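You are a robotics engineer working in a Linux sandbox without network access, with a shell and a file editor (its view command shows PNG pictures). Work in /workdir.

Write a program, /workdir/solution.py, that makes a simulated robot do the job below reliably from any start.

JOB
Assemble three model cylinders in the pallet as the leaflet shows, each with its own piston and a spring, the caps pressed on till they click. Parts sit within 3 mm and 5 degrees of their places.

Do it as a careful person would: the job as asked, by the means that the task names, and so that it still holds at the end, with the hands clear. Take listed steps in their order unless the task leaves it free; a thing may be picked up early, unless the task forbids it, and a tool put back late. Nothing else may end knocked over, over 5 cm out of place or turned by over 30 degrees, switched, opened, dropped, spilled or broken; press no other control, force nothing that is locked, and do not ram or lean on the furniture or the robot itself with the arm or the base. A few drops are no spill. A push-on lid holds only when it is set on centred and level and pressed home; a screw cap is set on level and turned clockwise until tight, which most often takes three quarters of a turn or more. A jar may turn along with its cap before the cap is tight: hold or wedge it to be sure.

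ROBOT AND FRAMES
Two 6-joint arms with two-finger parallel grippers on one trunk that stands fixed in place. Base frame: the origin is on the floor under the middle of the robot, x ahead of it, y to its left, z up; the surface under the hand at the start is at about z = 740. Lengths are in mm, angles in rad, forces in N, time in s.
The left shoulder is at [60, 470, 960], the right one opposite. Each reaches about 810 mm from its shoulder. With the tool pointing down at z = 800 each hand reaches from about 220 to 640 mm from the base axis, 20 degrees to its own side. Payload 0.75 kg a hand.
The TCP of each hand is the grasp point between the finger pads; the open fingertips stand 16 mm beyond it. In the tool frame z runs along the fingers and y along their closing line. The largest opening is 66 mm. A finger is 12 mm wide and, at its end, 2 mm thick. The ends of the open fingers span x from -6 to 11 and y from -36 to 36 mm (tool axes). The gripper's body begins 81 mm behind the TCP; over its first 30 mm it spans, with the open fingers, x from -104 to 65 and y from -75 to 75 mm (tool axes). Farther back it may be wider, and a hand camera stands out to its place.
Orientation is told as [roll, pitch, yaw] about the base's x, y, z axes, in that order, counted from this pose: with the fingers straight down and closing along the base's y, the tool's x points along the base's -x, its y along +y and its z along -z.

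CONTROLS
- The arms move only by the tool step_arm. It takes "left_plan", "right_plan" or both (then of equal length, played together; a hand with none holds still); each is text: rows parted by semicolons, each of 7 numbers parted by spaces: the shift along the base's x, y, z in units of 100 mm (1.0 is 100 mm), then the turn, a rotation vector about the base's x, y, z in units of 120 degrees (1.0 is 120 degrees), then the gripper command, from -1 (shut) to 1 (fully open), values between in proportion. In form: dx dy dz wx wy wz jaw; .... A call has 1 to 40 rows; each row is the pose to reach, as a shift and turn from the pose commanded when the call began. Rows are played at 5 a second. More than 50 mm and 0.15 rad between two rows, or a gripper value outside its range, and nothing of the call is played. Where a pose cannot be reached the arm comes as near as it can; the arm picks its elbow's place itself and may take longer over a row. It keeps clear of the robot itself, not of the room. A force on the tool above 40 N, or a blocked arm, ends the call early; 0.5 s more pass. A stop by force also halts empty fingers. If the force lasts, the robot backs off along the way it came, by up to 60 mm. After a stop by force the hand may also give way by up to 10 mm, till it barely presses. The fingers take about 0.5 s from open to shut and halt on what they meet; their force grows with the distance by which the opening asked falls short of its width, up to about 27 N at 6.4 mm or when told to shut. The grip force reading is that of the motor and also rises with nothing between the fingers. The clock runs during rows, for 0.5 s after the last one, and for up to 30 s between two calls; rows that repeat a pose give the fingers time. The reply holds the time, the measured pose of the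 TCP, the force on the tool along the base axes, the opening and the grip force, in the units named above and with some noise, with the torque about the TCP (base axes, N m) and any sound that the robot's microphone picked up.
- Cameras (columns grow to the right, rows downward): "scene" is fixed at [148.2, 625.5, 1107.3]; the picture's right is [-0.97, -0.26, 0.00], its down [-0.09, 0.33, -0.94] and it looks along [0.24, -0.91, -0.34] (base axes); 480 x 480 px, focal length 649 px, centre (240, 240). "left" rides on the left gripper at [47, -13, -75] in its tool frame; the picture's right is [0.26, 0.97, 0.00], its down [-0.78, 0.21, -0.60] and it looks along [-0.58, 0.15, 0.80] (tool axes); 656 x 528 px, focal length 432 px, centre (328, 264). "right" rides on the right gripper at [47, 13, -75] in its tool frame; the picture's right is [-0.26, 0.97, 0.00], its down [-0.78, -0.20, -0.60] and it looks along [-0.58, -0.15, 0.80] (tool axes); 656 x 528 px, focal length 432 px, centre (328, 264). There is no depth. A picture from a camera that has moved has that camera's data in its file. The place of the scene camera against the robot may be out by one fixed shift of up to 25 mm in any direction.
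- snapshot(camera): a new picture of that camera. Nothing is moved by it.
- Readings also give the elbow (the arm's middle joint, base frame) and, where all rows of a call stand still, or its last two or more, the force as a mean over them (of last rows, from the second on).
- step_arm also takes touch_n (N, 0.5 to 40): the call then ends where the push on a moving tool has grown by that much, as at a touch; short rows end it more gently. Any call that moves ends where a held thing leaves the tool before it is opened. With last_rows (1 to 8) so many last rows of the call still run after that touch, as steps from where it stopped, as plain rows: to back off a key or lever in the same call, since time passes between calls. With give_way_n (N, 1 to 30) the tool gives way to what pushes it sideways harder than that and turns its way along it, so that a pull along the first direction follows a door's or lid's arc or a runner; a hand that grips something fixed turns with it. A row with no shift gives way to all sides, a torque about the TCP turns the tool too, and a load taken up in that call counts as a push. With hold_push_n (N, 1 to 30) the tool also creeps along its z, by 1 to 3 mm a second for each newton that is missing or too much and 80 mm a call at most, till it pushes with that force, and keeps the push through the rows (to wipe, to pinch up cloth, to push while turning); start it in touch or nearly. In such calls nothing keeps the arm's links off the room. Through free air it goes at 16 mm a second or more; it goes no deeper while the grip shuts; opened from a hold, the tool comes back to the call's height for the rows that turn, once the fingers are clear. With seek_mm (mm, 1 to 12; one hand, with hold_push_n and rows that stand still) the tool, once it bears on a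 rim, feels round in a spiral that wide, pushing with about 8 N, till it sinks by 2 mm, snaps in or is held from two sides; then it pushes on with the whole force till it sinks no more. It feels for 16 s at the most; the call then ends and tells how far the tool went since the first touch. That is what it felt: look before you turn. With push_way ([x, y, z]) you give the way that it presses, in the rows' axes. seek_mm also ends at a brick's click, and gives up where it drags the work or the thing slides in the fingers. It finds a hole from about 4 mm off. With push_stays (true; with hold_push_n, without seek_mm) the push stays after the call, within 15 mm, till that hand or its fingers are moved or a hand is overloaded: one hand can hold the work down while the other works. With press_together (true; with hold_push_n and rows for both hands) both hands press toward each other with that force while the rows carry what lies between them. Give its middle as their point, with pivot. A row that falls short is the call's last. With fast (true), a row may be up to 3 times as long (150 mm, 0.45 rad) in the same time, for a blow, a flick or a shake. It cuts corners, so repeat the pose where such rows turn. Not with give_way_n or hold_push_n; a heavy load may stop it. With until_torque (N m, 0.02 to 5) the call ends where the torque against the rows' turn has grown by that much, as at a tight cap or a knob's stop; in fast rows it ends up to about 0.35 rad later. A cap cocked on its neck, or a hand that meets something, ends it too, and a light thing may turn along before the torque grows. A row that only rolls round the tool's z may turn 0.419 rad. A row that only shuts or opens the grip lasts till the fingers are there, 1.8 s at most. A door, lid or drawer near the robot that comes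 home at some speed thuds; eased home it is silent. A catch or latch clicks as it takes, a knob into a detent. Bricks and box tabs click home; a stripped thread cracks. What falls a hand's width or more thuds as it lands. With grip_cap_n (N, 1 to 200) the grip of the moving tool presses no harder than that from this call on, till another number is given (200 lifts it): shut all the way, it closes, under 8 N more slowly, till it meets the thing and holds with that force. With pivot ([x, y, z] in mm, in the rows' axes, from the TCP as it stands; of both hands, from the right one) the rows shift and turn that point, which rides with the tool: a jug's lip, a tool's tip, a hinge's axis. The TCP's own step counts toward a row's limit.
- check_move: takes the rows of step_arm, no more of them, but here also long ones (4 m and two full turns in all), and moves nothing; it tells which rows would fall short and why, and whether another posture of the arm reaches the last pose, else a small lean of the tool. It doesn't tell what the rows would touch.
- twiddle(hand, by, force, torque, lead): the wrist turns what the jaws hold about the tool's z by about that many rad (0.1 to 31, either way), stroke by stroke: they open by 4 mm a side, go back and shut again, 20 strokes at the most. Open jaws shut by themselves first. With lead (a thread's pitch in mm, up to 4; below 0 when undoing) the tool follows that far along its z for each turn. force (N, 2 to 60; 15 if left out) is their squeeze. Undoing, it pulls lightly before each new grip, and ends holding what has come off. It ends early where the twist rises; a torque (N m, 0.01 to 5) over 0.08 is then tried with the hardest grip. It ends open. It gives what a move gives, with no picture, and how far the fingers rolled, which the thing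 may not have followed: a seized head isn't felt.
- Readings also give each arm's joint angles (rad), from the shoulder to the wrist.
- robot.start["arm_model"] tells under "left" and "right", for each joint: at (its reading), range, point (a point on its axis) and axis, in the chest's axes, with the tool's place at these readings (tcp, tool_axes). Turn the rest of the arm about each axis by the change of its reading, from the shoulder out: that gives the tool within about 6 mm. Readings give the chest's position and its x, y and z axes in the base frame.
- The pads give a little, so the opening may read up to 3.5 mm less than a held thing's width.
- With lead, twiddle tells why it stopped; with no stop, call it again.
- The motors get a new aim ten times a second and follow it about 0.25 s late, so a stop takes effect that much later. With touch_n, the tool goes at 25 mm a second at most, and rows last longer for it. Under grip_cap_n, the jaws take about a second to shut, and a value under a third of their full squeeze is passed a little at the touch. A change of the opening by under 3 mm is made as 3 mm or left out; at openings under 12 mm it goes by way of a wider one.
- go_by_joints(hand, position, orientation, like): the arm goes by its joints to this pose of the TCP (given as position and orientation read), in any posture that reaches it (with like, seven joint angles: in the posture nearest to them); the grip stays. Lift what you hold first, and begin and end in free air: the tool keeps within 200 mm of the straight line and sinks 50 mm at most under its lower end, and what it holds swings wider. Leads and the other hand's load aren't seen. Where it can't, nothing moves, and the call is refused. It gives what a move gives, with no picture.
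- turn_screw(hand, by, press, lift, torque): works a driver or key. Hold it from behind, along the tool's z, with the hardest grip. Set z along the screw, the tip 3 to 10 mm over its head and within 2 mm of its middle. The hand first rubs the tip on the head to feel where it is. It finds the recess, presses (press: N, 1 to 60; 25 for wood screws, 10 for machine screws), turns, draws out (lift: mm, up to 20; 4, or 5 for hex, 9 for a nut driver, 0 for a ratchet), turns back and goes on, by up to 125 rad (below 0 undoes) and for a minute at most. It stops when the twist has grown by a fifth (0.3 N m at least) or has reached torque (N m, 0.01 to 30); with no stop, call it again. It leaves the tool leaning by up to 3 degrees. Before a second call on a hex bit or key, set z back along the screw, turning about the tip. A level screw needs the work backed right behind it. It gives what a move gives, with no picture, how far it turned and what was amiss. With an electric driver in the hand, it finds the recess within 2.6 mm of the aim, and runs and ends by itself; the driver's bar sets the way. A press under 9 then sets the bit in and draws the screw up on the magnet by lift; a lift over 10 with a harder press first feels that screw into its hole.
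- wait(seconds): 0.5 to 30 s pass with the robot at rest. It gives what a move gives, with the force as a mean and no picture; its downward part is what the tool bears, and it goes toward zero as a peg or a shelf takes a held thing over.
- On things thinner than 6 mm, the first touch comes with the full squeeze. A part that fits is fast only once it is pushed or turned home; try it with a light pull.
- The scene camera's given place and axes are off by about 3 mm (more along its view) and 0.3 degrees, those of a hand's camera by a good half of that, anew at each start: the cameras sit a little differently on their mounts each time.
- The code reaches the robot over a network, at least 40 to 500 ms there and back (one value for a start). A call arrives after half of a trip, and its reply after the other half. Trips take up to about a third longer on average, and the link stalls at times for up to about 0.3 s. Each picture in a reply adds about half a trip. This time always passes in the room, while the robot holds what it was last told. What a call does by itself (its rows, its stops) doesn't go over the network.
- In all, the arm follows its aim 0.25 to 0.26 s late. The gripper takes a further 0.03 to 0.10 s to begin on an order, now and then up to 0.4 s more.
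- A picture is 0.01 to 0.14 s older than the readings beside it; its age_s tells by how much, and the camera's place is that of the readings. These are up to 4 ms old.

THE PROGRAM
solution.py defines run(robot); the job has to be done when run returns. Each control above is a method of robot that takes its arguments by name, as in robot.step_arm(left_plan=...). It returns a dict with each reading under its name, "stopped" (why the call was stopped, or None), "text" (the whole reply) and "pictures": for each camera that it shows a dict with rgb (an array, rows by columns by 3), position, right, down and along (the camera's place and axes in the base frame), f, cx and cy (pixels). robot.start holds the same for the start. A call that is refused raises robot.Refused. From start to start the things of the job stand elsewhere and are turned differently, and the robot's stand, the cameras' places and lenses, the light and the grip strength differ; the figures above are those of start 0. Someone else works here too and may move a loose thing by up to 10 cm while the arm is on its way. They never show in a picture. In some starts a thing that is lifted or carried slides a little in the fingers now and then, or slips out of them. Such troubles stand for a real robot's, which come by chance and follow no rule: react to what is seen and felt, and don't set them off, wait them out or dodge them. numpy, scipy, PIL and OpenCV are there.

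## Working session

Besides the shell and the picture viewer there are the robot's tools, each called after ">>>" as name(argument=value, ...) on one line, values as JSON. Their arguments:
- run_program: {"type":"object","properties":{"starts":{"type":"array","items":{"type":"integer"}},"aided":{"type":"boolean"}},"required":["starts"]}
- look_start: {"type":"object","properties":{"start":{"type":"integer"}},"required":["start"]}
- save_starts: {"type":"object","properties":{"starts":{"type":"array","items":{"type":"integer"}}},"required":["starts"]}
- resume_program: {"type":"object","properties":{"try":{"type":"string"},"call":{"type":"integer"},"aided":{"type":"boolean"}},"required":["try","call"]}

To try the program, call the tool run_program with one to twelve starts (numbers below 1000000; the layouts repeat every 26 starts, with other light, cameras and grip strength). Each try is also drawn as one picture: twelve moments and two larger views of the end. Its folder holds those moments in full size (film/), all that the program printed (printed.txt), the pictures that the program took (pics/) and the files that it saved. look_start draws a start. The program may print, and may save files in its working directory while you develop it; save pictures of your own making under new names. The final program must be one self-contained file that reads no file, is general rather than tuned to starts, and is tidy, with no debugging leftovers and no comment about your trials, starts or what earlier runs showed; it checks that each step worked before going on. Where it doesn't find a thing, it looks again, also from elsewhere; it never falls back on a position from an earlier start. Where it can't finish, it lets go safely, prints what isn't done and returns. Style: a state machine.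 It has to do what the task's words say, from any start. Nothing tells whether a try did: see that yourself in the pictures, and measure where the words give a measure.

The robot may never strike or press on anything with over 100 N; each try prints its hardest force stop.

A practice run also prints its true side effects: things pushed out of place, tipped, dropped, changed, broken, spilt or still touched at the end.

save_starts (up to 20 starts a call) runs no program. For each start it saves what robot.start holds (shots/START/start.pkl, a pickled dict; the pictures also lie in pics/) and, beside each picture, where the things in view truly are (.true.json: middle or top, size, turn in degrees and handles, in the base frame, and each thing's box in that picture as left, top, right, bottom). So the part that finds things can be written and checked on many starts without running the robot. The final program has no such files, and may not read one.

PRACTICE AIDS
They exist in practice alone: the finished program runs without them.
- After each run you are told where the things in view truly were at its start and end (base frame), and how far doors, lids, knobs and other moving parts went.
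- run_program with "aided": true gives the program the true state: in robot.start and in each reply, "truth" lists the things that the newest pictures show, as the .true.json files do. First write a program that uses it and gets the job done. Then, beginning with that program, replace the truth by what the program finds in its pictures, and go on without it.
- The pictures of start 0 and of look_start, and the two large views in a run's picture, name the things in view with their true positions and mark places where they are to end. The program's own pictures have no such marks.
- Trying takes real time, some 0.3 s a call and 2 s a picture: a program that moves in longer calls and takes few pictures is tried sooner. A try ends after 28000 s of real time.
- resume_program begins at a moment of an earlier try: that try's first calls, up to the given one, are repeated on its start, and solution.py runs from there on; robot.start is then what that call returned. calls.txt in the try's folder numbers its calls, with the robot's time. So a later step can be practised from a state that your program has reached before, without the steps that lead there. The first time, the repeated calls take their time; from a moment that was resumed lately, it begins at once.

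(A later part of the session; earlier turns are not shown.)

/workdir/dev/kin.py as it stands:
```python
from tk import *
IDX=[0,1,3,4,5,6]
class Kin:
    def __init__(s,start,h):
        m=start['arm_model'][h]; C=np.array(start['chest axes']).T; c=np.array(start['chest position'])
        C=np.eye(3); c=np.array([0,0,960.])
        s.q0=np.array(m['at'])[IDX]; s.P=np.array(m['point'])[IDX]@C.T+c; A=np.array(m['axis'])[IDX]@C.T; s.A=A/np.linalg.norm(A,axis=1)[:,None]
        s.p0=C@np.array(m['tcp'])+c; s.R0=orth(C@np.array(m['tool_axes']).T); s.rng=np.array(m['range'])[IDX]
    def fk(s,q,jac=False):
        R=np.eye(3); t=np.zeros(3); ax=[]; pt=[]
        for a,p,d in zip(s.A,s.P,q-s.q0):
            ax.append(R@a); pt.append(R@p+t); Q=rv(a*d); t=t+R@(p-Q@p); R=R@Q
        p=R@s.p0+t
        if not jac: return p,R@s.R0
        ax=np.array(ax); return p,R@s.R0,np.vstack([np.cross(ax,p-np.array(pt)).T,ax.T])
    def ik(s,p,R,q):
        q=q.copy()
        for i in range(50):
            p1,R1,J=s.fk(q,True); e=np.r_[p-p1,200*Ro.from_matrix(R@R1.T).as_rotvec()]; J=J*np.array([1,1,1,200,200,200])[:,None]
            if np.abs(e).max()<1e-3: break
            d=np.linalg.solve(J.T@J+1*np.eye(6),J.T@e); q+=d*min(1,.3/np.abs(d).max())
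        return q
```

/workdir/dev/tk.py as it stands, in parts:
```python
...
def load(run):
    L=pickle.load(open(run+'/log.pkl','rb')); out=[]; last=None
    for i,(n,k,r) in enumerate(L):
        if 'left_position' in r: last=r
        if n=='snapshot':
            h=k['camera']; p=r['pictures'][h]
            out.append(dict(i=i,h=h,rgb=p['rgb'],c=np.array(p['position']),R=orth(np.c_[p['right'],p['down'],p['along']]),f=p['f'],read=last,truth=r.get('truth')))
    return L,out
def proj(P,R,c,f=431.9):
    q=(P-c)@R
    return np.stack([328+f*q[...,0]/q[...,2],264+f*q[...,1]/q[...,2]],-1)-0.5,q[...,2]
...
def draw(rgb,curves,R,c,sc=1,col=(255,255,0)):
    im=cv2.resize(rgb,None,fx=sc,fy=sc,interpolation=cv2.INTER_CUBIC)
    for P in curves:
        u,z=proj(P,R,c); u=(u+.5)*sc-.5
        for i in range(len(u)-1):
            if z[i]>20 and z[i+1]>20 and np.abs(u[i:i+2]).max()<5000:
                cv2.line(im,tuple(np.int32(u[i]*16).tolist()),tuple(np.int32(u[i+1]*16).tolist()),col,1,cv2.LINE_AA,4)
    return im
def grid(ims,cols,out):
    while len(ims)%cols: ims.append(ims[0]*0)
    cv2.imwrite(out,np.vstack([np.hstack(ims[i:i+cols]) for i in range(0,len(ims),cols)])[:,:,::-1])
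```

```bash
cd /workdir; cat > dev/base.py <<'E'
import numpy as np, pickle, time
from scipy.spatial.transform import Rotation as Ro
np.set_printoptions(suppress=True,precision=2,linewidth=200)
R0=np.diag([-1.,1,-1])
LOG=[]
def rot(o): return Ro.from_euler('xyz',o).as_matrix()@R0
def rv(v): return Ro.from_rotvec(v).as_matrix()
def orth(A):
    u,s,v=np.linalg.svd(A); return u@v
SH={'left':np.array([60,470,960.]),'right':np.array([60,-470,960.])}
def aim(h,p,lean,dyaw=0):
    yaw=np.arctan2(p[1]-SH[h][1],p[0]-SH[h][0])
    return Ro.from_euler('z',yaw+dyaw).as_matrix()@Ro.from_euler('y',-np.radians(lean)).as_matrix()@R0
E
sed -n '2,$p' dev/kin.py >> dev/base.py
cat >> dev/base.py <<'E'
HH=('left','right')
class B:
    def __init__(s,robot):
        s.r=robot; s.last=robot.start; s.jaw={'left':1,'right':1}; LOG.append(('start',{},robot.start))
        s.K={h:Kin(robot.start,h) for h in HH}
        s.cmd={h:(np.array(robot.start[h+'_position']),R0.copy()) for h in HH}
    def call(s,n,**k):
        r=getattr(s.r,n)(**k)
        r=dict(r); r['cmd']=dict(s.cmd); LOG.append((n,k,r))
        if 'left_position' in r: s.last=r
        return r
    def pose(s,h): return np.array(s.last[h+'_position']),rot(s.last[h+'_orientation'])
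    def q(s,h): return s.K[h].ik(*s.pose(h),np.array(s.last[h+'_joint angles'])[IDX])
    def qc(s,h): return s.K[h].ik(*s.cmd[h],np.array(s.last[h+'_joint angles'])[IDX])
    def play(s,plans,**k):
        n=max(len(v) for v in plans.values()); a={}
        for h,ps in plans.items():
            ps=list(ps)+[ps[-1]]*(n-len(ps)); p0,Rc=s.cmd[h]
            a[h+'_plan']='; '.join(' '.join('%.6f'%v for v in [*((p-p0)/100),*(Ro.from_matrix(R@Rc.T).as_rotvec()/np.radians(120)),s.jaw[h]]) for p,R in ps)
            s.cmd[h]=ps[-1]
        return s.call('step_arm',**a,**k)
    def line(s,h,p,R,step=30):
        p0,Rc=s.cmd[h]; p=np.array(p,float); w=Ro.from_matrix(R@Rc.T).as_rotvec()
        n=int(max(1,np.ceil(np.linalg.norm(p-p0)/step),np.ceil(np.linalg.norm(w)/0.1)))
        return [(p0+(p-p0)*f,rv(w*f)@Rc) for f in np.arange(1,n+1)/n]
    def go(s,h,p,R,**k): return s.play({h:s.line(h,p,R)},**k)
    def goq(s,qs,**k): return s.play({h:[s.K[h].fk(q) for q in v] for h,v in qs.items()},**k)
    def snap(s,h): return s.call('snapshot',camera=h)
    def save(s): pickle.dump(LOG,open('log.pkl','wb'))
E
cat > dev/e2.py <<'E'
def run(robot):
    b=B(robot); rng=np.random.default_rng(0)
    try:
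        P={'left':np.array([400,160,850.]),'right':np.array([378,-170,850.])}
        b.play({h:b.line(h,P[h],aim(h,P[h],10)) for h in HH})
        q0={h:b.qc(h) for h in HH}
        def rep(tag): print(tag,*[((b.qc(h)-b.q(h))*1000).round(0) for h in HH])
        rep('arr')
        for i in range(3): b.call('wait',seconds=2); rep('wait')
        x=0
        for s in [1]*13+[-1]*26+[1]*26+[-1]*13:
            x+=s*0.003
            b.goq({h:[q0[h]+x] for h in HH}); rep('ramp %d'%round(x*1000))
        A=np.array([10,25,25,15,15,15])/1000
        pats={'none':[0,0],'fast':[(-1)**i*1.5*(1-i/12) for i in range(13)],'slow':[(-1)**(i//2)*1.3*(1-(i//2)/8) for i in range(17)],'fast2':[(-1)**i*1.5*(1-i/24) for i in range(25)]}
        for name,pat in pats.items():
            for k in range(10):
                d=rng.uniform(-.03,.03,6)
                b.goq({h:[q0[h]+d] for h in HH})
                b.goq({h:[q0[h]+d+A*a for a in pat] for h in HH}); rep(name)
        print(b.call('check_move',right_plan='0 0 0.1 0 0 0 1; 3 0 0 0 0 0 1')['text'])
        P={'left':np.array([430,290,870.]),'right':np.array([440,-270,880.])}
        b.play({h:b.line(h,P[h],aim(h,P[h],0)) for h in HH})
        for j in [1,.6,.2,-.2,-.5,-.75,-1]:
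            for h in HH: b.jaw[h]=j
            b.play({h:[b.cmd[h]]*4 for h in HH})
            print(j,b.last['left_finger_gap'],b.last['right_finger_gap'],b.last['left_finger_force'],b.last['right_finger_force'])
            for h in HH: b.snap(h)
    finally:
        b.save()
E
cat dev/base.py dev/e2.py > solution.py
```

```text
(no output)
```

>>> run_program(starts=[9])

```text
start 9: the program crashed; ended at 110 s after 104 calls; force stops 0; side effects: none; picture: runs/005_start9/film.png
truly, at the start (base frame, mm): wide-bore body middle [405.0, 50.0, 757.0], turned 90.0 degrees; wide piston middle [338.0, 105.0, 754.0], turned 90.0 degrees; return spring middle [338.0, -440.0, 751.0], turned 90.0 degrees; narrow-bore body middle [405.0, 160.0, 757.0], turned 90.0 degrees; narrow piston middle [338.0, 50.0, 754.0], turned 90.0 degrees; return spring middle [338.0, -330.0, 751.0], turned 90.0 degrees; wide-bore body middle [405.0, 105.0, 757.0], turned 90.0 degrees; wide piston middle [338.0, 160.0, 754.0], turned 90.0 degrees; return spring middle [338.0, -385.0, 751.0], turned 90.0 degrees; cylinder cap middle [405.0, -385.0, 759.0], turned 90.0 degrees; cylinder cap middle [405.0, -440.0, 759.0], turned 90.0 degrees; cylinder cap middle [405.0, -330.0, 759.0], turned 90.0 degrees; blue parts tray middle [373.0, 105.0, 746.0], turned -90.0 degrees; assembly pallet middle [378.0, -140.0, 752.0], turned -90.0 degrees; upper coils middle [338.0, -330.0, 759.0], slid to 0.0 (shut 0.0, open 8.0); leaflet middle [597.0, -118.0, 873.0], turned -95.0 degrees
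truly, at the end (base frame, mm): wide-bore body middle [405.0, 50.0, 757.0], turned 90.0 degrees; wide piston middle [338.0, 105.0, 754.0], turned 90.0 degrees; narrow-bore body middle [405.0, 160.0, 757.0], turned 90.0 degrees; narrow piston middle [338.0, 50.0, 754.0], turned 90.0 degrees; wide-bore body middle [405.0, 105.0, 757.0], turned 90.0 degrees; wide piston middle [338.0, 160.0, 754.0], turned 90.0 degrees; cylinder cap middle [405.0, -385.0, 759.0], turned 90.0 degrees; cylinder cap middle [405.0, -440.0, 759.0], turned 90.0 degrees; cylinder cap middle [405.0, -330.0, 759.0], turned 90.0 degrees; assembly pallet middle [378.0, -140.0, 752.0], turned -90.0 degrees; blue parts tray middle [373.0, 105.0, 746.0], turned -90.0 degrees; leaflet middle [597.0, -118.0, 873.0], turned -95.0 degrees; green parts tray middle [373.0, -385.0, 749.0], turned -90.0 degrees; orange t-shirt middle [502.0, 391.0, 780.0], its own corners (two of the hem, then the upper outer ends) [[546.0, 332.0, 745.0], [498.0, 368.0, 745.0], [509.0, 490.0, 745.0], [585.0, 352.0, 745.0]], the middle of its top edge [495.0, 416.0, 801.0], 17% lying open; shirt basket middle [500.0, 395.0, 765.0], turned -90.0 degrees; upper coils middle [338.0, -440.0, 759.0], slid to 0.0 (shut 0.0, open 8.0)
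truly, parts that move: upper coils slides from 0 (shut) to 8 (open) mm: 0 at the start, 0 to 0 on the way, 0 at the end
   0.  -2.  -7. -25.   7.]
ramp 27 [ -7.  -2.  -0.   4. -32.  -9.] [ -2.  -2.  -5.  -9. -24.   6.]
ramp 24 [ -9.  -5.  -3.   1. -28.  -7.] [ -3.  -5.  -4.  -4. -25.   3.]
ramp 21 [ -9.  -8.  -2.  -0. -30.  -6.] [ -4.  -7.  -5.  -4. -27.  -0.]
ramp 18 [-10. -10.  -3.   2. -23.  -8.] [ -5.  -9.  -8.  -4. -19.  -4.]
ramp 15 [ -8. -13.  -3.   0. -27.  -6.] [ -3. -12.  -7.  -8. -24.   7.]
ramp 12 [ -9. -16.  -5.   2. -26.  -9.] [ -4. -15.  -8.   1. -23.   5.]
ramp 9 [ -7. -16.  -2.  -0. -31.  -3.] [ -5. -13.  -7.   1. -28.  -0.]
ramp 6 [ -7. -16.  -4.  -1. -32.  -2.] [ -5. -16.  -4.  -2. -29.   0.]
ramp 3 [ -7. -13.  -5.  -2. -28.  -2.] [ -6. -16.  -4.  -2. -31.  -5.]
ramp 0 [ -3. -15.  -4.  -7. -29.   4.] [ -3. -13.  -5.  -7. -22.   7.]
none [  5. -16.  -6.  -9. -23.  16.] [  5. -15.  -7.  -9. -26.  19.]
none [  3.   6.  12.   1. -27.  -2.] [  4.   9.   6.  -1. -20.   2.]
none [  7. -18.  15.  -4. -25.  12.] [  4. -16.  10.  -6. -21.  16.]
none [ -4.   3.  -1.  -3. -28.   9.] [ -1.   6.  -7.  -4. -29.  12.]
none [  2.   2.  14.   2. -30.   4.] [  3.   3.   8.   4. -20.   5.]
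none [  5.   1.   1.  -3. -29.   1.] [  5.   3.   0.  -2. -31.   2.]
none [ -1.   7.  12.  -5. -25.   2.] [ -5.   9.   9.  -6. -26.   4.]
none [  7. -17.  -1.   2. -27.   7.] [  2.  -8.  -1.   4. -41.   6.]
none [ -4.  11.   8.  -5. -20.   0.] [ -6.   7.  16.   1. -36.   0.]
none [ 10. -16.  -2.   4. -31.   3.] [  1. -13.  -2.  -2. -32.   5.]
Traceback (most recent call last):
  File "solution.py", line 83, in run
    b.goq({h:[q0[h]+d+A*a for a in pat] for h in HH}); rep(name)
    ~~~~~^^^^^^^^^^^^^^^^^^^^^^^^^^^^^^^^^^^^^^^^^^^^
  File "solution.py", line 61, in goq
    def goq(s,qs,**k): return s.play({h:[s.K[h].fk(q) for q in v] for h,v in qs.items()},**k)
                              ~~~~~~^^^^^^^^^^^^^^^^^^^^^^^^^^^^^^^^^^^^^^^^^^^^^^^^^^^^^^^^^
  File "solution.py", line 55, in play
    return s.call('step_arm',**a,**k)
           ~~~~~~^^^^^^^^^^^^^^^^^^^^
  File "solution.py", line 42, in call
    r=getattr(s.r,n)(**k)
Refused: row 2 steps farther than a row can; nothing moved
```

```bash
cd /workdir; head -84 runs/005_start9/printed.txt | sed 's/\.//g' | awk 'NR<5 || NR%2==0'
```

```text
arr [  1  13  10   2 -31   2] [ -5   8   9   4 -29  -7]
wait [  1  10   9   1 -27   5] [ -4   6   6   3 -26  -4]
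wait [  2  10   8  -1 -28   6] [ -4   6   4   3 -24  -4]
wait [  2  10   6  -1 -29   6] [ -4   5   3   3 -24  -3]
ramp 6 [  8   9   9  -1 -27  10] [  3   7   8  -0 -22   8]
ramp 12 [  8  12   7  -1 -26   6] [  6   9   3  -2 -17   9]
ramp 18 [  4  10   9   6 -25   1] [  6   6   9  -2 -22   9]
ramp 24 [  4  13   3   1 -20  -1] [  7   9   8  -6 -22  11]
ramp 30 [  7  14   4  -1 -19   0] [  5   8   9   2 -24   8]
ramp 36 [  2  11   9   7 -26  -2] [  6  12   1  -2 -18   8]
ramp 36 [  2   8   2  -2 -30   1] [ -2   6   1   1 -25   1]
ramp 30 [ -3   1  -3   1 -26  -3] [ -6   0  -4  -4 -23  -4]
ramp 24 [ -4  -5  -5  -5 -28   4] [ -5  -5 -10  -8 -22   1]
ramp 18 [ -7 -10  -6  -4 -24   0] [ -4 -11  -6  -0 -21  -3]
ramp 12 [ -6 -16  -6  -7 -27   2] [ -3 -13  -9  -5 -25   6]
ramp 6 [ -4 -15  -2  -7 -32   3] [ -1 -16  -4  -9 -28   5]
ramp 0 [ -7 -16  -4   4 -33   0] [ -5 -14  -5  -5 -30   0]
ramp -6 [ -3 -17  -2  -6 -34   6] [ -0 -14  -6  -9 -29  14]
ramp -12 [ -8 -15  -2   2 -28   1] [ -5 -14  -9  -2 -21   8]
ramp -18 [ -3 -17  -6  -6 -25   6] [ -1 -16  -6  -7 -26   7]
ramp -24 [ -6 -16  -3  -1 -28   4] [ -5 -14  -4   1 -21   0]
ramp -30 [ -7 -16  -2   2 -25   2] [ -4 -15  -5   2 -19   4]
ramp -36 [ -7 -19   2  -4 -33   1] [ -3 -16  -6  -8 -28   9]
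ramp -36 [ -3 -12   2  -3 -29   6] [ -3 -12  -3   2 -24   7]
ramp -30 [  2  -7   8  -1 -21   5] [  3  -6   4  -1 -21  11]
ramp -24 [  6  -0   8   6 -25   4] [  4  -0   9  -2 -22  13]
ramp -18 [  7   5  10   3 -27   1] [  4   6   7   3 -19   9]
ramp -12 [  8  11   8  -3 -27   7] [  5   9   5   3 -16   9]
ramp -6 [  6  12   6   5 -22   1] [  4   9   4   2 -16   7]
ramp 0 [  5  12   7   2 -21   0] [  4   6   9   2 -28   3]
ramp 6 [  6  10   8   2 -22   3] [  4   8   6  -1 -22   9]
ramp 12 [  7   8  10  -1 -31   1] [  4  10   3  -2 -18   7]
ramp 18 [  6  12   8   7 -22  -3] [  3  11   3   5 -17   5]
ramp 24 [  5  13   5   1 -22   5] [  6   8   6  -4 -22  10]
ramp 30 [  5  12   6  -1 -20  -0] [  6  10   8   2 -21   9]
ramp 36 [  4  13   8   7 -23  -3] [  6  11   5  -2 -18   9]
ramp 36 [  3   8   2  -3 -24   2] [  1   6   4  -0 -24   2]
ramp 30 [ -3   2  -3   3 -24  -6] [ -4   0  -2  -7 -25   7]
ramp 24 [ -9  -5  -3   1 -28  -7] [ -3  -5  -4  -4 -25   3]
ramp 18 [-10 -10  -3   2 -23  -8] [ -5  -9  -8  -4 -19  -4]
ramp 12 [ -9 -16  -5   2 -26  -9] [ -4 -15  -8   1 -23   5]
ramp 6 [ -7 -16  -4  -1 -32  -2] [ -5 -16  -4  -2 -29   0]
ramp 0 [ -3 -15  -4  -7 -29   4] [ -3 -13  -5  -7 -22   7]
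none [  3   6  12   1 -27  -2] [  4   9   6  -1 -20   2]
```

```bash
cd /workdir; cat > dev/e2.py <<'E'
def run(robot):
    b=B(robot); rng=np.random.default_rng(0)
    try:
        P={'left':np.array([400,160,850.]),'right':np.array([378,-170,850.])}
        b.play({h:b.line(h,P[h],aim(h,P[h],10)) for h in HH})
        q0={h:b.qc(h) for h in HH}
        A=np.array([6,14,-7,5,5,5])/1000
        pats={'none':[0,0],'fast':[(-1)**i*1.5*(1-i/12) for i in range(13)],'fastbig':[(-1)**i*3*(1-i/12) for i in range(13)],'slow':[(-1)**(i//2)*1.6*(1-(i//2)/8) for i in range(17)],'fast2':[(-1)**i*2.5*(1-i/24) for i in range(25)],'slow2':[(-1)**(i//2)*1.6*(1-(i//2)/14) for i in range(29)],'slow3':[(-1)**(i//2)*(1.6-1.1*(i//2)/9) for i in range(20)]+[0]}
        for name,pat in pats.items():
            E={h:[] for h in HH}; X={h:[] for h in HH}
            for k in range(10):
                d=rng.uniform(-.02,.02,6)
                b.goq({h:[q0[h]+d] for h in HH})
                b.goq({h:[q0[h]+d+A*a for a in pat] for h in HH})
                for h in HH: E[h].append((b.qc(h)-b.q(h))*1000); X[h].append(b.cmd[h][0]-b.pose(h)[0])
            for h in HH: print(name,h,np.mean(E[h],0).round(1),np.std(E[h],0).round(1),np.std(X[h],0))
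        print(b.call('check_move',right_plan='0 0 0.1 0 0 0 1; 3 0 0 0 0 0 1')['text'])
        P={'left':np.array([430,290,870.]),'right':np.array([440,-270,880.])}
        b.play({h:b.line(h,P[h],aim(h,P[h],0)) for h in HH})
        for j in [1,.6,.2,-.2,-.5,-.75,-1]:
            for h in HH: b.jaw[h]=j
            b.play({h:[b.cmd[h]]*4 for h in HH})
            print(j,b.last['left_finger_gap'],b.last['right_finger_gap'],b.last['left_finger_force'],b.last['right_finger_force'])
            for h in HH: b.snap(h)
    finally:
        b.save()
E
cat dev/base.py dev/e2.py > solution.py
```

```text
(no output)
```

>>> run_program(starts=[9], aided=true)

```text
start 9: the program ran to its end; ended at 386 s after 164 calls; force stops 0; side effects: none; picture: runs/006_start9/film.png
truly, at the start (base frame, mm): wide-bore body middle [405.0, 50.0, 757.0], turned 90.0 degrees; wide piston middle [338.0, 105.0, 754.0], turned 90.0 degrees; return spring middle [338.0, -440.0, 751.0], turned 90.0 degrees; narrow-bore body middle [405.0, 160.0, 757.0], turned 90.0 degrees; narrow piston middle [338.0, 50.0, 754.0], turned 90.0 degrees; return spring middle [338.0, -330.0, 751.0], turned 90.0 degrees; wide-bore body middle [405.0, 105.0, 757.0], turned 90.0 degrees; wide piston middle [338.0, 160.0, 754.0], turned 90.0 degrees; return spring middle [338.0, -385.0, 751.0], turned 90.0 degrees; cylinder cap middle [405.0, -385.0, 759.0], turned 90.0 degrees; cylinder cap middle [405.0, -440.0, 759.0], turned 90.0 degrees; cylinder cap middle [405.0, -330.0, 759.0], turned 90.0 degrees; blue parts tray middle [373.0, 105.0, 746.0], turned -90.0 degrees; assembly pallet middle [378.0, -140.0, 752.0], turned -90.0 degrees; upper coils middle [338.0, -330.0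, 759.0], slid to 0.0 (shut 0.0, open 8.0); leaflet middle [597.0, -118.0, 873.0], turned -95.0 degrees
truly, at the end (base frame, mm): wide-bore body middle [405.0, 50.0, 757.0], turned 90.0 degrees; wide piston middle [338.0, 105.0, 754.0], turned 90.0 degrees; narrow-bore body middle [405.0, 160.0, 757.0], turned 90.0 degrees; narrow piston middle [338.0, 50.0, 754.0], turned 90.0 degrees; wide-bore body middle [405.0, 105.0, 757.0], turned 90.0 degrees; wide piston middle [338.0, 160.0, 754.0], turned 90.0 degrees; cylinder cap middle [405.0, -385.0, 759.0], turned 90.0 degrees; cylinder cap middle [405.0, -440.0, 759.0], turned 90.0 degrees; cylinder cap middle [405.0, -330.0, 759.0], turned 90.0 degrees; orange t-shirt middle [502.0, 391.0, 780.0], its own corners (two of the hem, then the upper outer ends) [[546.0, 332.0, 745.0], [498.0, 368.0, 745.0], [509.0, 490.0, 745.0], [585.0, 352.0, 745.0]], the middle of its top edge [495.0, 416.0, 801.0], 17% lying open; shirt basket middle [500.0, 395.0, 765.0], turned -90.0 degrees; green parts tray middle [373.0, -385.0, 749.0], turned -90.0 degrees; assembly pallet middle [378.0, -140.0, 752.0], turned -90.0 degrees; leaflet middle [597.0, -118.0, 873.0], turned -95.0 degrees; blue parts tray middle [373.0, 105.0, 746.0], turned -90.0 degrees; upper coils middle [338.0, -440.0, 759.0], slid to 0.0 (shut 0.0, open 8.0)
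truly, parts that move: upper coils slides from 0 (shut) to 8 (open) mm: 0 at the start, 0 to 0 on the way, 0 at the end
none left [  1.4   1.8  -3.1   0.1 -24.7   1.3] [4.9 9.8 6.6 3.7 2.3 2.8] [2.69 2.86 5.44]
none right [  0.6  -1.5  -1.3  -1.7 -22.8   5.8] [4.  8.7 7.4 3.3 2.7 5. ] [2.5  2.93 4.96]
fast left [ -0.   -3.3   1.9  -1.3 -26.8   2.4] [2.4 2.3 2.6 2.3 3.5 2.6] [0.85 1.26 1.3 ]
fast right [  0.5  -4.6   0.   -1.3 -22.7   7.2] [1.4 1.9 3.  1.7 1.5 1.4] [0.85 1.06 1.1 ]
fastbig left [ -0.7  -2.7   2.4  -1.3 -26.4   2.3] [1.5 1.6 1.6 2.4 3.6 2.1] [0.62 0.68 0.72]
fastbig right [  0.7  -2.6   0.8  -0.6 -23.8   5.9] [0.8 1.9 2.1 2.1 3.8 2.2] [0.57 0.69 0.79]
slow left [ -0.3  -3.4   3.4   1.  -29.9  -1.2] [1.1 2.3 1.4 1.3 2.7 2.5] [0.5  0.52 0.9 ]
slow right [  1.1  -4.1   1.3  -3.3 -22.6   8.7] [1.  2.3 2.9 1.4 3.7 1.4] [0.86 0.68 0.97]
fast2 left [ -0.8  -2.5   2.8  -1.1 -29.    0.9] [1.1 1.4 2.4 1.9 1.8 3. ] [0.51 0.83 0.42]
fast2 right [  1.4  -3.7  -0.1  -0.9 -21.6   6.8] [1.  1.5 2.5 1.4 2.3 2.3] [0.82 0.58 0.49]
slow2 left [ -0.5  -3.5   3.8   1.6 -30.2   1.5] [1.5 2.5 2.5 2.4 2.6 2.6] [0.82 0.72 0.87]
slow2 right [  1.6  -3.6   1.   -1.6 -22.1   6.6] [1.  1.3 1.6 2.1 2.7 2.7] [0.59 0.59 0.47]
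slow3 left [ -0.9  -2.5   1.4   2.1 -26.4  -0. ] [0.5 2.2 2.  2.6 2.1 2. ] [0.24 0.72 0.73]
slow3 right [  1.1  -3.5   1.2  -1.1 -22.1   6.7] [0.9 1.3 1.5 2.6 1.4 2.3] [0.43 0.5  0.39]
right hand would fall short: row 2 (row 2: joint 2 at its end (1 is at the shoulder); short by 57.0 mm and 0.0 rad; no clear posture reaches the last pose from here)
1 65.9 65.9 0.1 0.0
0.6 52.9 52.9 0.1 0.0
0.2 40.0 40.0 0.1 0.2
-0.2 25.9 25.9 0.0 0.0
-0.5 15.8 16.9 0.0 0.2
-0.75 7.9 7.9 0.0 0.0
-1 0.0 0.0 24.8 25.2
```

```bash
cd /workdir; cat > dev/t4.py <<'E'
from tk import *
L,S=load('runs/006_start9')
S=[s for s in S if s['h']=='right']
grid([np.uint8(255*(S[i]['rgb']/255.)**.55) for i in [0,2,4,6]],2,'/tmp/v/a.png')
E
python3 dev/t4.py
```

```text
(no output)
```

View /tmp/v/a.png

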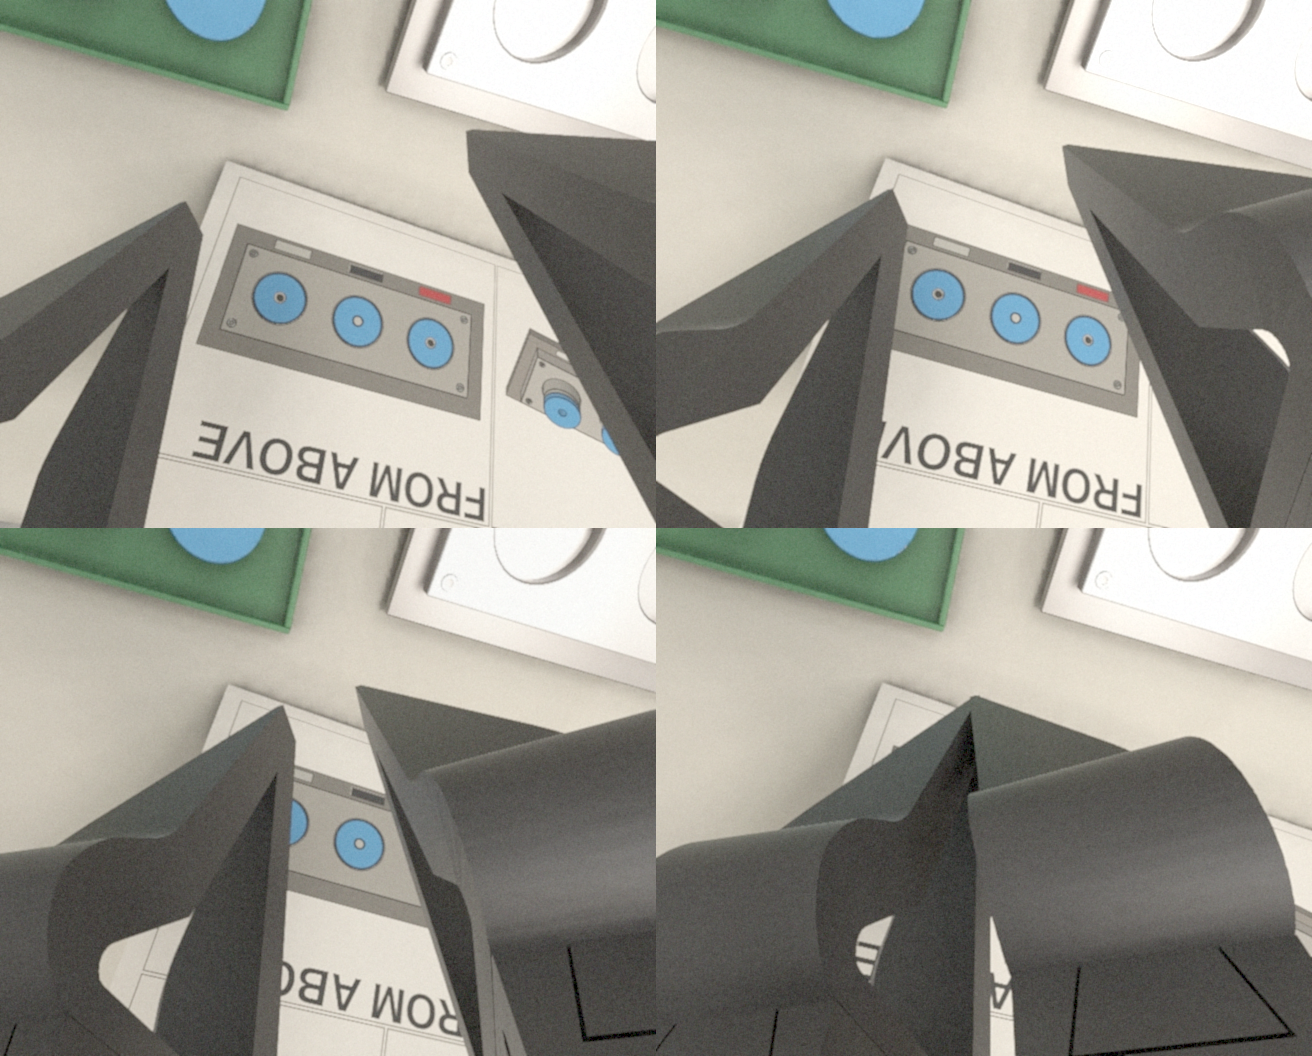

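```bash
cd /workdir; cat >> dev/tk.py <<'E'
def prep(rgb): return cv2.GaussianBlur(rgb.astype(np.float32),(0,0),0.6)
def profiles(img,u,n,R,step=0.5):
    s=np.arange(-R-1,R+1.01,step); t=np.c_[-n[:,1],n[:,0]]; acc=0
    for k in(-1.5,0,1.5):
        X=(u[:,None]+k*t[:,None]+s[None,:,None]*n[:,None]).astype(np.float32)
        acc=acc+cv2.remap(img,X[...,0],X[...,1],cv2.INTER_LINEAR,borderMode=cv2.BORDER_REPLICATE)
    return s,acc/3
def search(img,u,n,R,sig=None,pol=None):
    s,p=profiles(img,u,n,R)
    g=(p[:,2:]-p[:,:-2]); s=s[1:-1]
    if pol is None: m=np.linalg.norm(g,axis=2)
    else: m=np.maximum(0,g.sum(2)*np.asarray(pol).reshape(-1,1))/1.73
    pk=(m[:,1:-1]>=m[:,:-2])&(m[:,1:-1]>m[:,2:])
    sc=np.where(pk,np.sqrt(m[:,1:-1])*np.exp(-s[1:-1]**2/2/(sig or R*.7)**2),0)
    k=sc.argmax(1)+1; i=np.arange(len(u)); a,b,c=m[i,k-1],m[i,k],m[i,k+1]
    d=s[k]+.5*.5*(a-c)/np.minimum(a-2*b+c,-1e-6)
    return d,np.where(sc.max(1)>0,b,0)
def seg(a,b,step=3):
    a=np.array(a,float);b=np.array(b,float); L=np.linalg.norm(b-a); n=max(2,int(L/step))
    return a+(b-a)*((np.arange(n)+.5)/n)[:,None],np.tile((b-a)/L,(n,1))
def normals(P,T,R,c):
    u,z=proj(P,R,c); t=proj(P+.1*T,R,c)[0]-u; t/=np.linalg.norm(t,axis=1)[:,None]+1e-12
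    return u,np.c_[t[:,1],-t[:,0]],z
E
cat > dev/t5.py <<'E'
from tk import *
ST=[pickle.load(open(f'shots/{s}/start.pkl','rb')) for s in range(26)]
M={}
for h in ['left','right']:
    cs=[];As=[]
    for d in ST:
        p=d['pictures'][h];R=rot(d[h+'_orientation']); cs.append(R.T@(p['position']-np.array(d[h+'_position']))); As.append(R.T@np.c_[p['right'],p['down'],p['along']])
    M[h]=(orth(np.mean(As,0)),np.mean(cs,0)); print(h,M[h][1],np.std(cs,0),M[h][0].T.round(4).tolist())
def back(h,u,y):
    R,c=M[h]; d=R@[(u[0]+.5-328)/431.9,(u[1]+.5-264)/431.9,1]; return c+d*(y-c[1])/d[1]
for u,y in [((468,130),33),((469,172),33),((656,497),33),((187,202),-33),((202,235),-33),((145,528),-33),((506,193),33),((168,268),-33),((112,528),-33),((0,362),-33)]:
    print(u,back('right',u,y))
L,S=load('runs/006_start9')
# images with gaps
obs=[(s['h'],0,s['read'][s['h']+'_finger_gap'],prep(s['rgb'])) for s in S if 20<s['read'][s['h']+'_finger_gap']]
obs+=[(h,k,66.,prep(d['pictures'][h]['rgb'])) for k,d in enumerate(ST) for h in M]
obs=[(h,9 if i<8 else k,g,im) for i,(h,k,g,im) in enumerate(obs)]
def lines(g,gap):
    out=[]
    for sg in(1,-1):
        y=gap/2+g[0]
        A=np.array([g[1],sg*y,g[3]]);B=np.array([g[2],sg*y,g[3]]);C=np.array([g[4],sg*(y+g[8]),-25])
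        D=np.array([g[1],sg*(y+g[5]),g[3]]);E=np.array([g[6],sg*(y+g[7]),-15])
        out+=[(A+(B-A)*.15,A+(B-A)*.85,-sg,8),(B+(C-B)*.05,C,-sg,25),(D+(E-D)*.07,E,sg,25)]
    return out
def samples(g,gap):
    P=[];T=[];pol=[]
    for a,b,p,n in lines(g,gap):
        P.append(a+(b-a)*np.linspace(0,1,n)[:,None]);T.append(np.tile((b-a)/np.linalg.norm(b-a),(n,1)));pol+=[p]*n
    return np.vstack(P),np.vstack(T),np.array(pol)
if __name__=='__main__':
    g=np.array([0,6,-6,15,-14,2,14,13,0.])
    h,k,gap,im=obs[1]
    grid([draw(np.uint8(obs[i][3]),[np.linspace(a,b,5) for a,b,_,_ in lines(g,obs[i][2])],*M[obs[i][0]]) for i in(1,5)],2,'/tmp/v/a.png')
E
python3 dev/t5.py
```

```text
left [ 47.18 -12.49 -75.07] [0.35 0.24 0.25] [[0.2562, 0.9666, 0.0001], [-0.7757, 0.2056, -0.5966], [-0.5767, 0.1528, 0.8025]]
right [ 47.13  12.53 -75.67] [0.28 0.27 0.19] [[-0.256, 0.9667, 0.0003], [-0.7757, -0.2053, -0.5968], [-0.5769, -0.1531, 0.8024]]
(468, 130) [ 8.86 33.   14.19]
(469, 172) [-1.93 33.   16.14]
(656, 497) [ -4.61  33.   -54.82]
(187, 202) [  7.34 -33.    16.49]
(202, 235) [ -1.74 -33.    15.48]
(145, 528) [-15.39 -33.   -46.74]
(506, 193) [ 6.47 33.   -9.87]
(168, 268) [  3.54 -33.    -4.91]
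(112, 528) [ -8.15 -33.   -49.55]
(0, 362) [ 19.82 -33.   -43.17]
```

View /tmp/v/a.png

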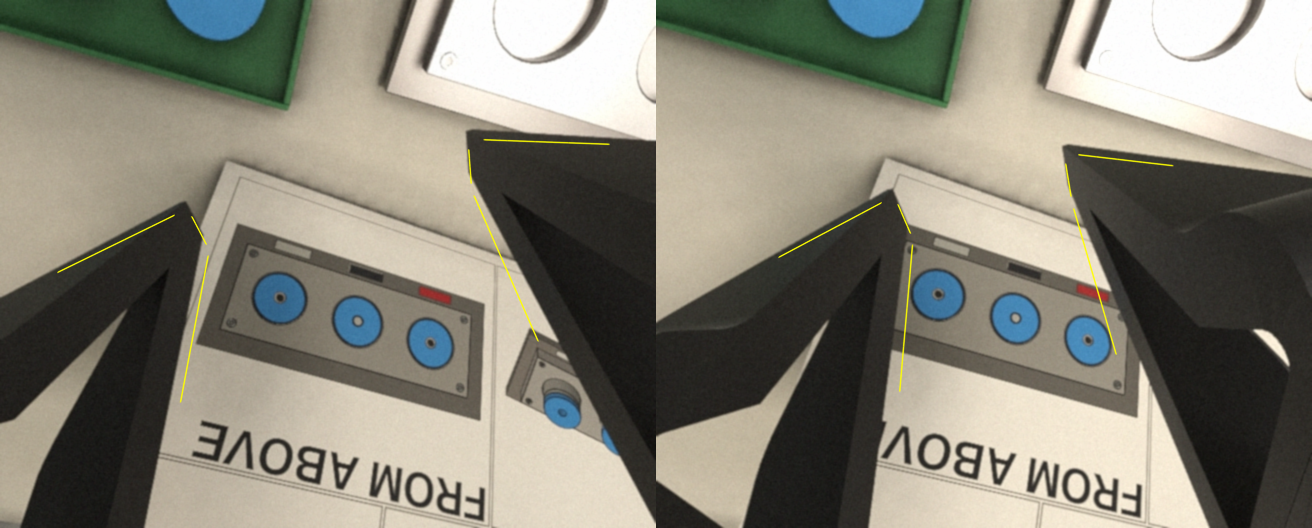

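```bash
cd /workdir; cat > dev/t6.py <<'E'
from t5 import *
keys=sorted({(h,k) for h,k,_,_ in obs})
NG=9
def samp2(G,gap):
    P,T,pol=samples(G[:NG],gap); P2,T2,_=samples(G[NG:],gap); n=len(P)//2
    return np.vstack([P[:n],P2[n:]]),np.vstack([T[:n],T2[n:]]),pol
g0=np.array([0,8,-2,15.7,-9,1.5,16,13,0.]); x=np.r_[g0,g0,np.zeros(6*len(keys))]
def cam(x,h,k):
    v=x[2*NG+6*keys.index((h,k)):][:6]; return rv(v[3:]/100)@M[h][0],M[h][1]+v[:3]
for Rg in [14,10,6,3,2]:
    D=[]
    for h,k,gap,im in obs:
        P,T,pol=samp2(x[:2*NG],gap); u,n,z=normals(P,T,*cam(x,h,k))
        d,m=search(im,u,n,Rg,pol=-pol*np.where(np.arange(len(P))%58>=33,1,1))
        ok=(m>6)&(u[:,0]>3)&(u[:,0]<652)&(u[:,1]<524)
        D.append((u+d[:,None]*n,n,ok))
    def res(x):
        o=[]; cache={}
        for (h,k,gap,im),(e,n,ok) in zip(obs,D):
            if gap not in cache: cache[gap]=samp2(x[:2*NG],gap)[0]
            o.append((((proj(cache[gap],*cam(x,h,k))[0]-e)*n).sum(1))[ok])
        o.append((x[2*NG:].reshape(-1,6)/[1,1,1,.26,.26,.26]).ravel()*.5); o.append((x[:2*NG]-np.r_[g0,g0])*.05)
        return np.concatenate(o)
    s=least_squares(res,x,loss='soft_l1',f_scale=.5,max_nfev=8); x=s.x
    print(Rg,np.median(np.abs(s.fun)),sum(d[2].sum() for d in D),x[:NG],x[NG:2*NG])
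V=x[2*NG:].reshape(-1,6); print(V.std(0)); print(V[:8])
grid([draw(np.uint8(obs[i][3]),[np.linspace(a,b,5) for a,b,_,_ in lines(x[:NG],obs[i][2])[:3]+lines(x[NG:],obs[i][2])[3:]],*cam(x,*obs[i][:2])) for i in(1,6)],2,'/tmp/v/a.png')
E
python3 dev/t6.py | tail -15
```

```text
(0, 362) [ 19.82 -33.   -43.17]
14 1.8097622211198432 2215 [ -0.37   9.11  -2.79  16.58 -10.1    1.67  16.34  12.85   0.34] [-1.19  9.58 -2.15 15.66 -9.99  1.68 16.67 13.05  0.77]
10 1.4606612516463815 2300 [ -0.54   9.24  -2.6   16.68 -10.79   1.54  16.46  12.47   0.63] [ -1.66  10.17  -0.96  15.22 -11.47   1.55  16.87  13.     1.83]
6 0.817103937273596 2086 [ -0.85   9.39  -1.83  16.29 -11.21   1.6   16.68  11.87   1.05] [ -1.94  10.37  -0.29  14.41 -12.56   1.7   16.98  13.1    2.63]
3 0.4742764898902957 1717 [ -0.85   9.46  -1.48  16.41 -10.92   1.14  16.76  11.31   0.87] [ -1.9   10.25  -0.17  14.35 -13.02   2.23  16.69  14.27   2.93]
2 0.3457735264540751 1537 [ -0.84   9.66  -1.32  16.4  -10.73   0.4   16.78  11.09   0.76] [ -1.98  10.35  -0.02  14.14 -13.     2.41  16.66  14.26   3.05]
[0.89 0.99 1.32 0.64 0.51 0.54]
[[ 0.8  -0.41  1.01 -0.   -0.69  0.3 ]
 [-0.82 -0.04  1.19  0.47  0.41  0.06]
 [-0.41 -0.97 -1.51  0.17  2.38 -0.87]
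 [ 0.57  0.87  0.23 -0.12  0.   -0.31]
 [ 1.94  0.42 -2.33  0.06 -0.1  -0.18]
 [-2.24  0.99  0.69  1.08  0.13  0.43]
 [ 1.31  0.17 -1.55 -1.02 -0.27 -0.13]
 [-0.47  1.04  0.1  -0.23  0.09  0.63]]
```

View /tmp/v/a.png

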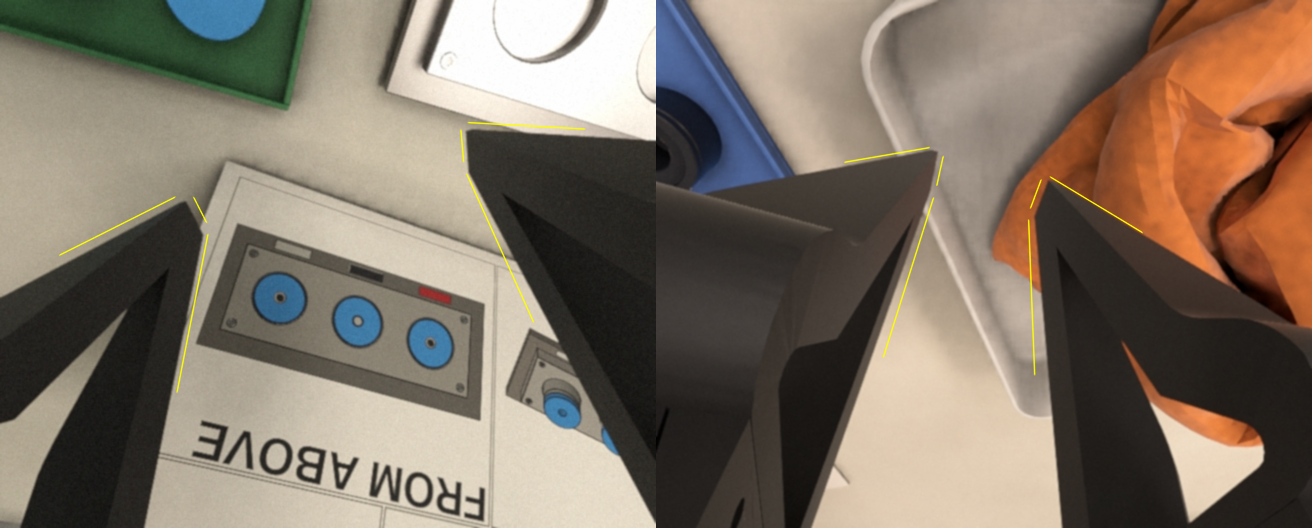

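```bash
cd /workdir; sed -i 's/pol=-pol\*np.where(np.arange(len(P))%58>=33,1,1)/pol=pol/; s/g0=np.array(\[0,8,-2,15.7,-9,1.5,16,13,0.\])/g0=np.array([0,8,-2,15.7,-7,1.5,16,13,0.])/; s/\[14,10,6,3,2\]/[20,14,10,6,3,2]/' dev/t6.py; python3 dev/t6.py | tail -15
```

```text
20 0.868849634081239 6867 [ 0.39  8.35 -1.9  16.56 -9.63  1.6  15.56 12.74  0.84] [-0.47  8.65 -1.29 15.84 -8.74  1.68 15.49 12.93  0.68]
14 0.46599387977603246 6886 [  0.42   8.43  -1.83  16.62 -11.8    1.41  15.59  12.56   1.97] [ -0.7    8.97  -0.86  15.26 -10.11   1.66  15.63  12.91   1.62]
10 0.15916427760206542 6874 [  0.71   8.36  -1.76  17.07 -15.18   1.51  15.47  13.16   3.33] [ -0.69   9.1   -0.57  14.74 -13.59   2.35  15.55  13.66   3.33]
6 0.08982735415059323 6820 [  0.51   8.54  -1.4   16.31 -15.62   2.07  15.17  14.51   3.78] [ -0.34   8.65  -1.08  15.7  -15.28   2.57  15.07  15.09   3.84]
3 0.07764436062688956 6805 [  0.44   8.58  -1.29  16.11 -15.64   2.23  15.08  14.87   3.86] [ -0.33   8.6   -1.12  15.75 -15.51   2.64  14.98  15.35   3.93]
2 0.07576474857269828 6780 [  0.37   8.43  -1.42  15.95 -15.99   2.25  14.78  15.29   4.01] [ -0.34   8.31  -1.39  15.86 -15.98   2.73  14.71  15.52   4.03]
[1.44 1.25 2.02 0.19 0.18 0.35]
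[[ 0.71 -0.63 -1.82  0.34  0.04 -0.02]
 [ 0.44 -0.96  0.16  0.02  0.11  0.01]
 [ 2.24 -1.09 -2.19 -0.34 -0.05  0.07]
 [ 0.42  1.45 -0.1   0.04 -0.06 -0.38]
 [ 2.9  -0.37 -5.49 -0.   -0.24 -0.42]
 [-3.15 -1.56  2.41 -0.06  0.05 -0.35]
 [ 0.65  1.26 -2.31 -0.6   0.41  0.13]
 [ 2.5  -1.12 -2.82 -0.1   0.01  0.15]]
```

View /tmp/v/a.png

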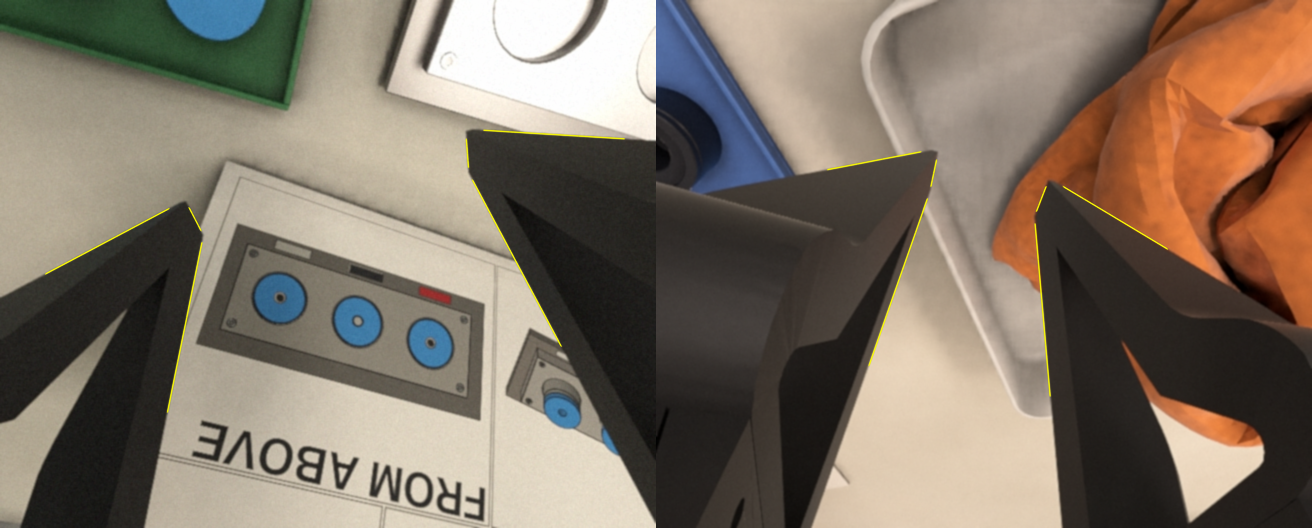

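```bash
cd /workdir; cat >> dev/tk.py <<'E'
MOUNT={'left':(orth(np.array([[0.2562,0.9666,0],[-0.7757,0.2055,-0.5967],[-0.5768,0.153,0.8025]]).T),np.array([47.18,-12.5,-75.07])),
 'right':(orth(np.array([[-0.2562,0.9666,0],[-0.7757,-0.2055,-0.5967],[-0.5768,-0.153,0.8025]]).T),np.array([47.13,12.5,-75.67]))}
def flines(gap):
    out=[]
    for sg in(1,-1):
        y=gap/2
        A=np.array([8.37,sg*y,15.9]);B=np.array([-1.4,sg*y,15.9]);C=np.array([-16,sg*(y+4.02),-25])
        D=np.array([8.37,sg*(y+2.5),15.9]);E=np.array([14.75,sg*(y+15.4),-15])
        out+=[(A+(B-A)*.15,A+(B-A)*.85,-sg,8),(B+(C-B)*.05,C,-sg,25),(D+(E-D)*.07,E,sg,25)]
    return out
def fit_mount(rgb,h,gap=66):
    im=prep(rgb); P=[];T=[];pol=[]
    for a,b,p,n in flines(gap):
        P.append(a+(b-a)*np.linspace(0,1,n)[:,None]);T.append(np.tile((b-a)/np.linalg.norm(b-a),(n,1)));pol+=[p]*n
    P=np.vstack(P);T=np.vstack(T); x=np.zeros(6); cam=lambda v:(rv(v[3:]/100)@MOUNT[h][0],MOUNT[h][1]+v[:3])
    for Rg in[20,12,6,3]:
        u,n,z=normals(P,T,*cam(x)); d,m=search(im,u,n,Rg,pol=pol); e=u+d[:,None]*n; ok=m>6
        x=least_squares(lambda v:np.r_[((proj(P,*cam(v))[0]-e)*n).sum(1)[ok],v/[1.5,1.5,2,.26,.26,.26]*.5],x,loss='soft_l1',f_scale=.3).x
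    return cam(x)
def fmask(mount,gap):
    m=np.zeros((528,656),np.uint8)
    for sg in(1,-1):
        y=gap/2
        Q=np.array([[8.4,y,16],[8.4,y+2.5,16],[14.75+6,y+15.4+13,-46],[10,y+60,-55],[-16-7,y+6,-45],[-1.4,y,16]])*[1,sg,1]
        cv2.fillPoly(m,[np.int32(proj(Q,*mount)[0])],1)
    return cv2.dilate(m,np.ones((11,11),np.uint8))>0
def carc(x,y,z,r,step=2.5):
    n=int(max(12,2*np.pi*r/step)); a=np.arange(n)*2*np.pi/n
    return np.c_[x+r*np.cos(a),y+r*np.sin(a),np.full(n,z)],np.c_[-np.sin(a),np.cos(a),0*a]
def crect(x,y,z,a,b,n=30):
    C=np.array([[x-a/2,y-b/2,z],[x+a/2,y-b/2,z],[x+a/2,y+b/2,z],[x-a/2,y+b/2,z],[x-a/2,y-b/2,z]]); f=((np.arange(n)+.5)/n)[:,None]
    return np.vstack([C[i]+(C[i+1]-C[i])*f for i in range(4)]),np.vstack([np.tile((C[i+1]-C[i])/np.linalg.norm(C[i+1]-C[i]),(n,1)) for i in range(4)])
def rectify(rgb,R,c,x0,y0,z,a,b,k=4):
    Y,X=np.meshgrid(y0+b/2-(np.arange(int(b*k))+.5)/k,x0+a/2-(np.arange(int(a*k))+.5)/k)
    u,zz=proj(np.stack([X,Y,0*X+z],-1),R,c); u=u.astype(np.float32)
    return cv2.remap(rgb,u[...,0],u[...,1],cv2.INTER_CUBIC)
E
cat > dev/e3.py <<'E'
def run(robot):
    b=B(robot); rng=np.random.default_rng(1)
    A=np.array([6,14,-7,5,5,5])/1000; pat=[(-1)**(i//2)*(1.6-1.1*(i//2)/9) for i in range(20)]+[0]
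    try:
        def look(h,t,dist,lean,dy,dith):
            t=np.array(t,float); R=aim(h,t,lean,dy)
            p=t+R@(np.array([47,0,-75])-np.array([47,0,-75])*0)*0-R@np.array([-0.42,0,0.9])*(dist-95)
            q=b.K[h].ik(p,R,b.qc(h)); 
            if q[2]<0.25 or np.linalg.norm(b.K[h].fk(q)[0]-p)>1: print('skip',h,t,dist,lean); return
            b.go(h,p,R)
            if dith: b.goq({h:[q+A*a for a in pat]})
            b.snap(h)
        for h in ['right','left']:
            T={'right':[(378,-140,764),(378,-200,764),(378,-80,764),(373,-385,755),(373,-330,755),(370,20,760)],'left':[(373,105,755),(400,160,760),(350,50,755),(378,-80,764),(360,0,755),(378,-100,764)]}[h]
            for t in T:
                for k in range(5):
                    look(h,t,rng.uniform(150,300),rng.uniform(-10,25),rng.uniform(-.8,.3)*(1 if h=='right' else -1),k%2)
            p=np.array([330,330. if h=='left' else -330,950]); b.go(h,p,aim(h,p,0))
    finally:
        b.save()
E
cat dev/base.py dev/e3.py > solution.py
```

```text
(no output)
```

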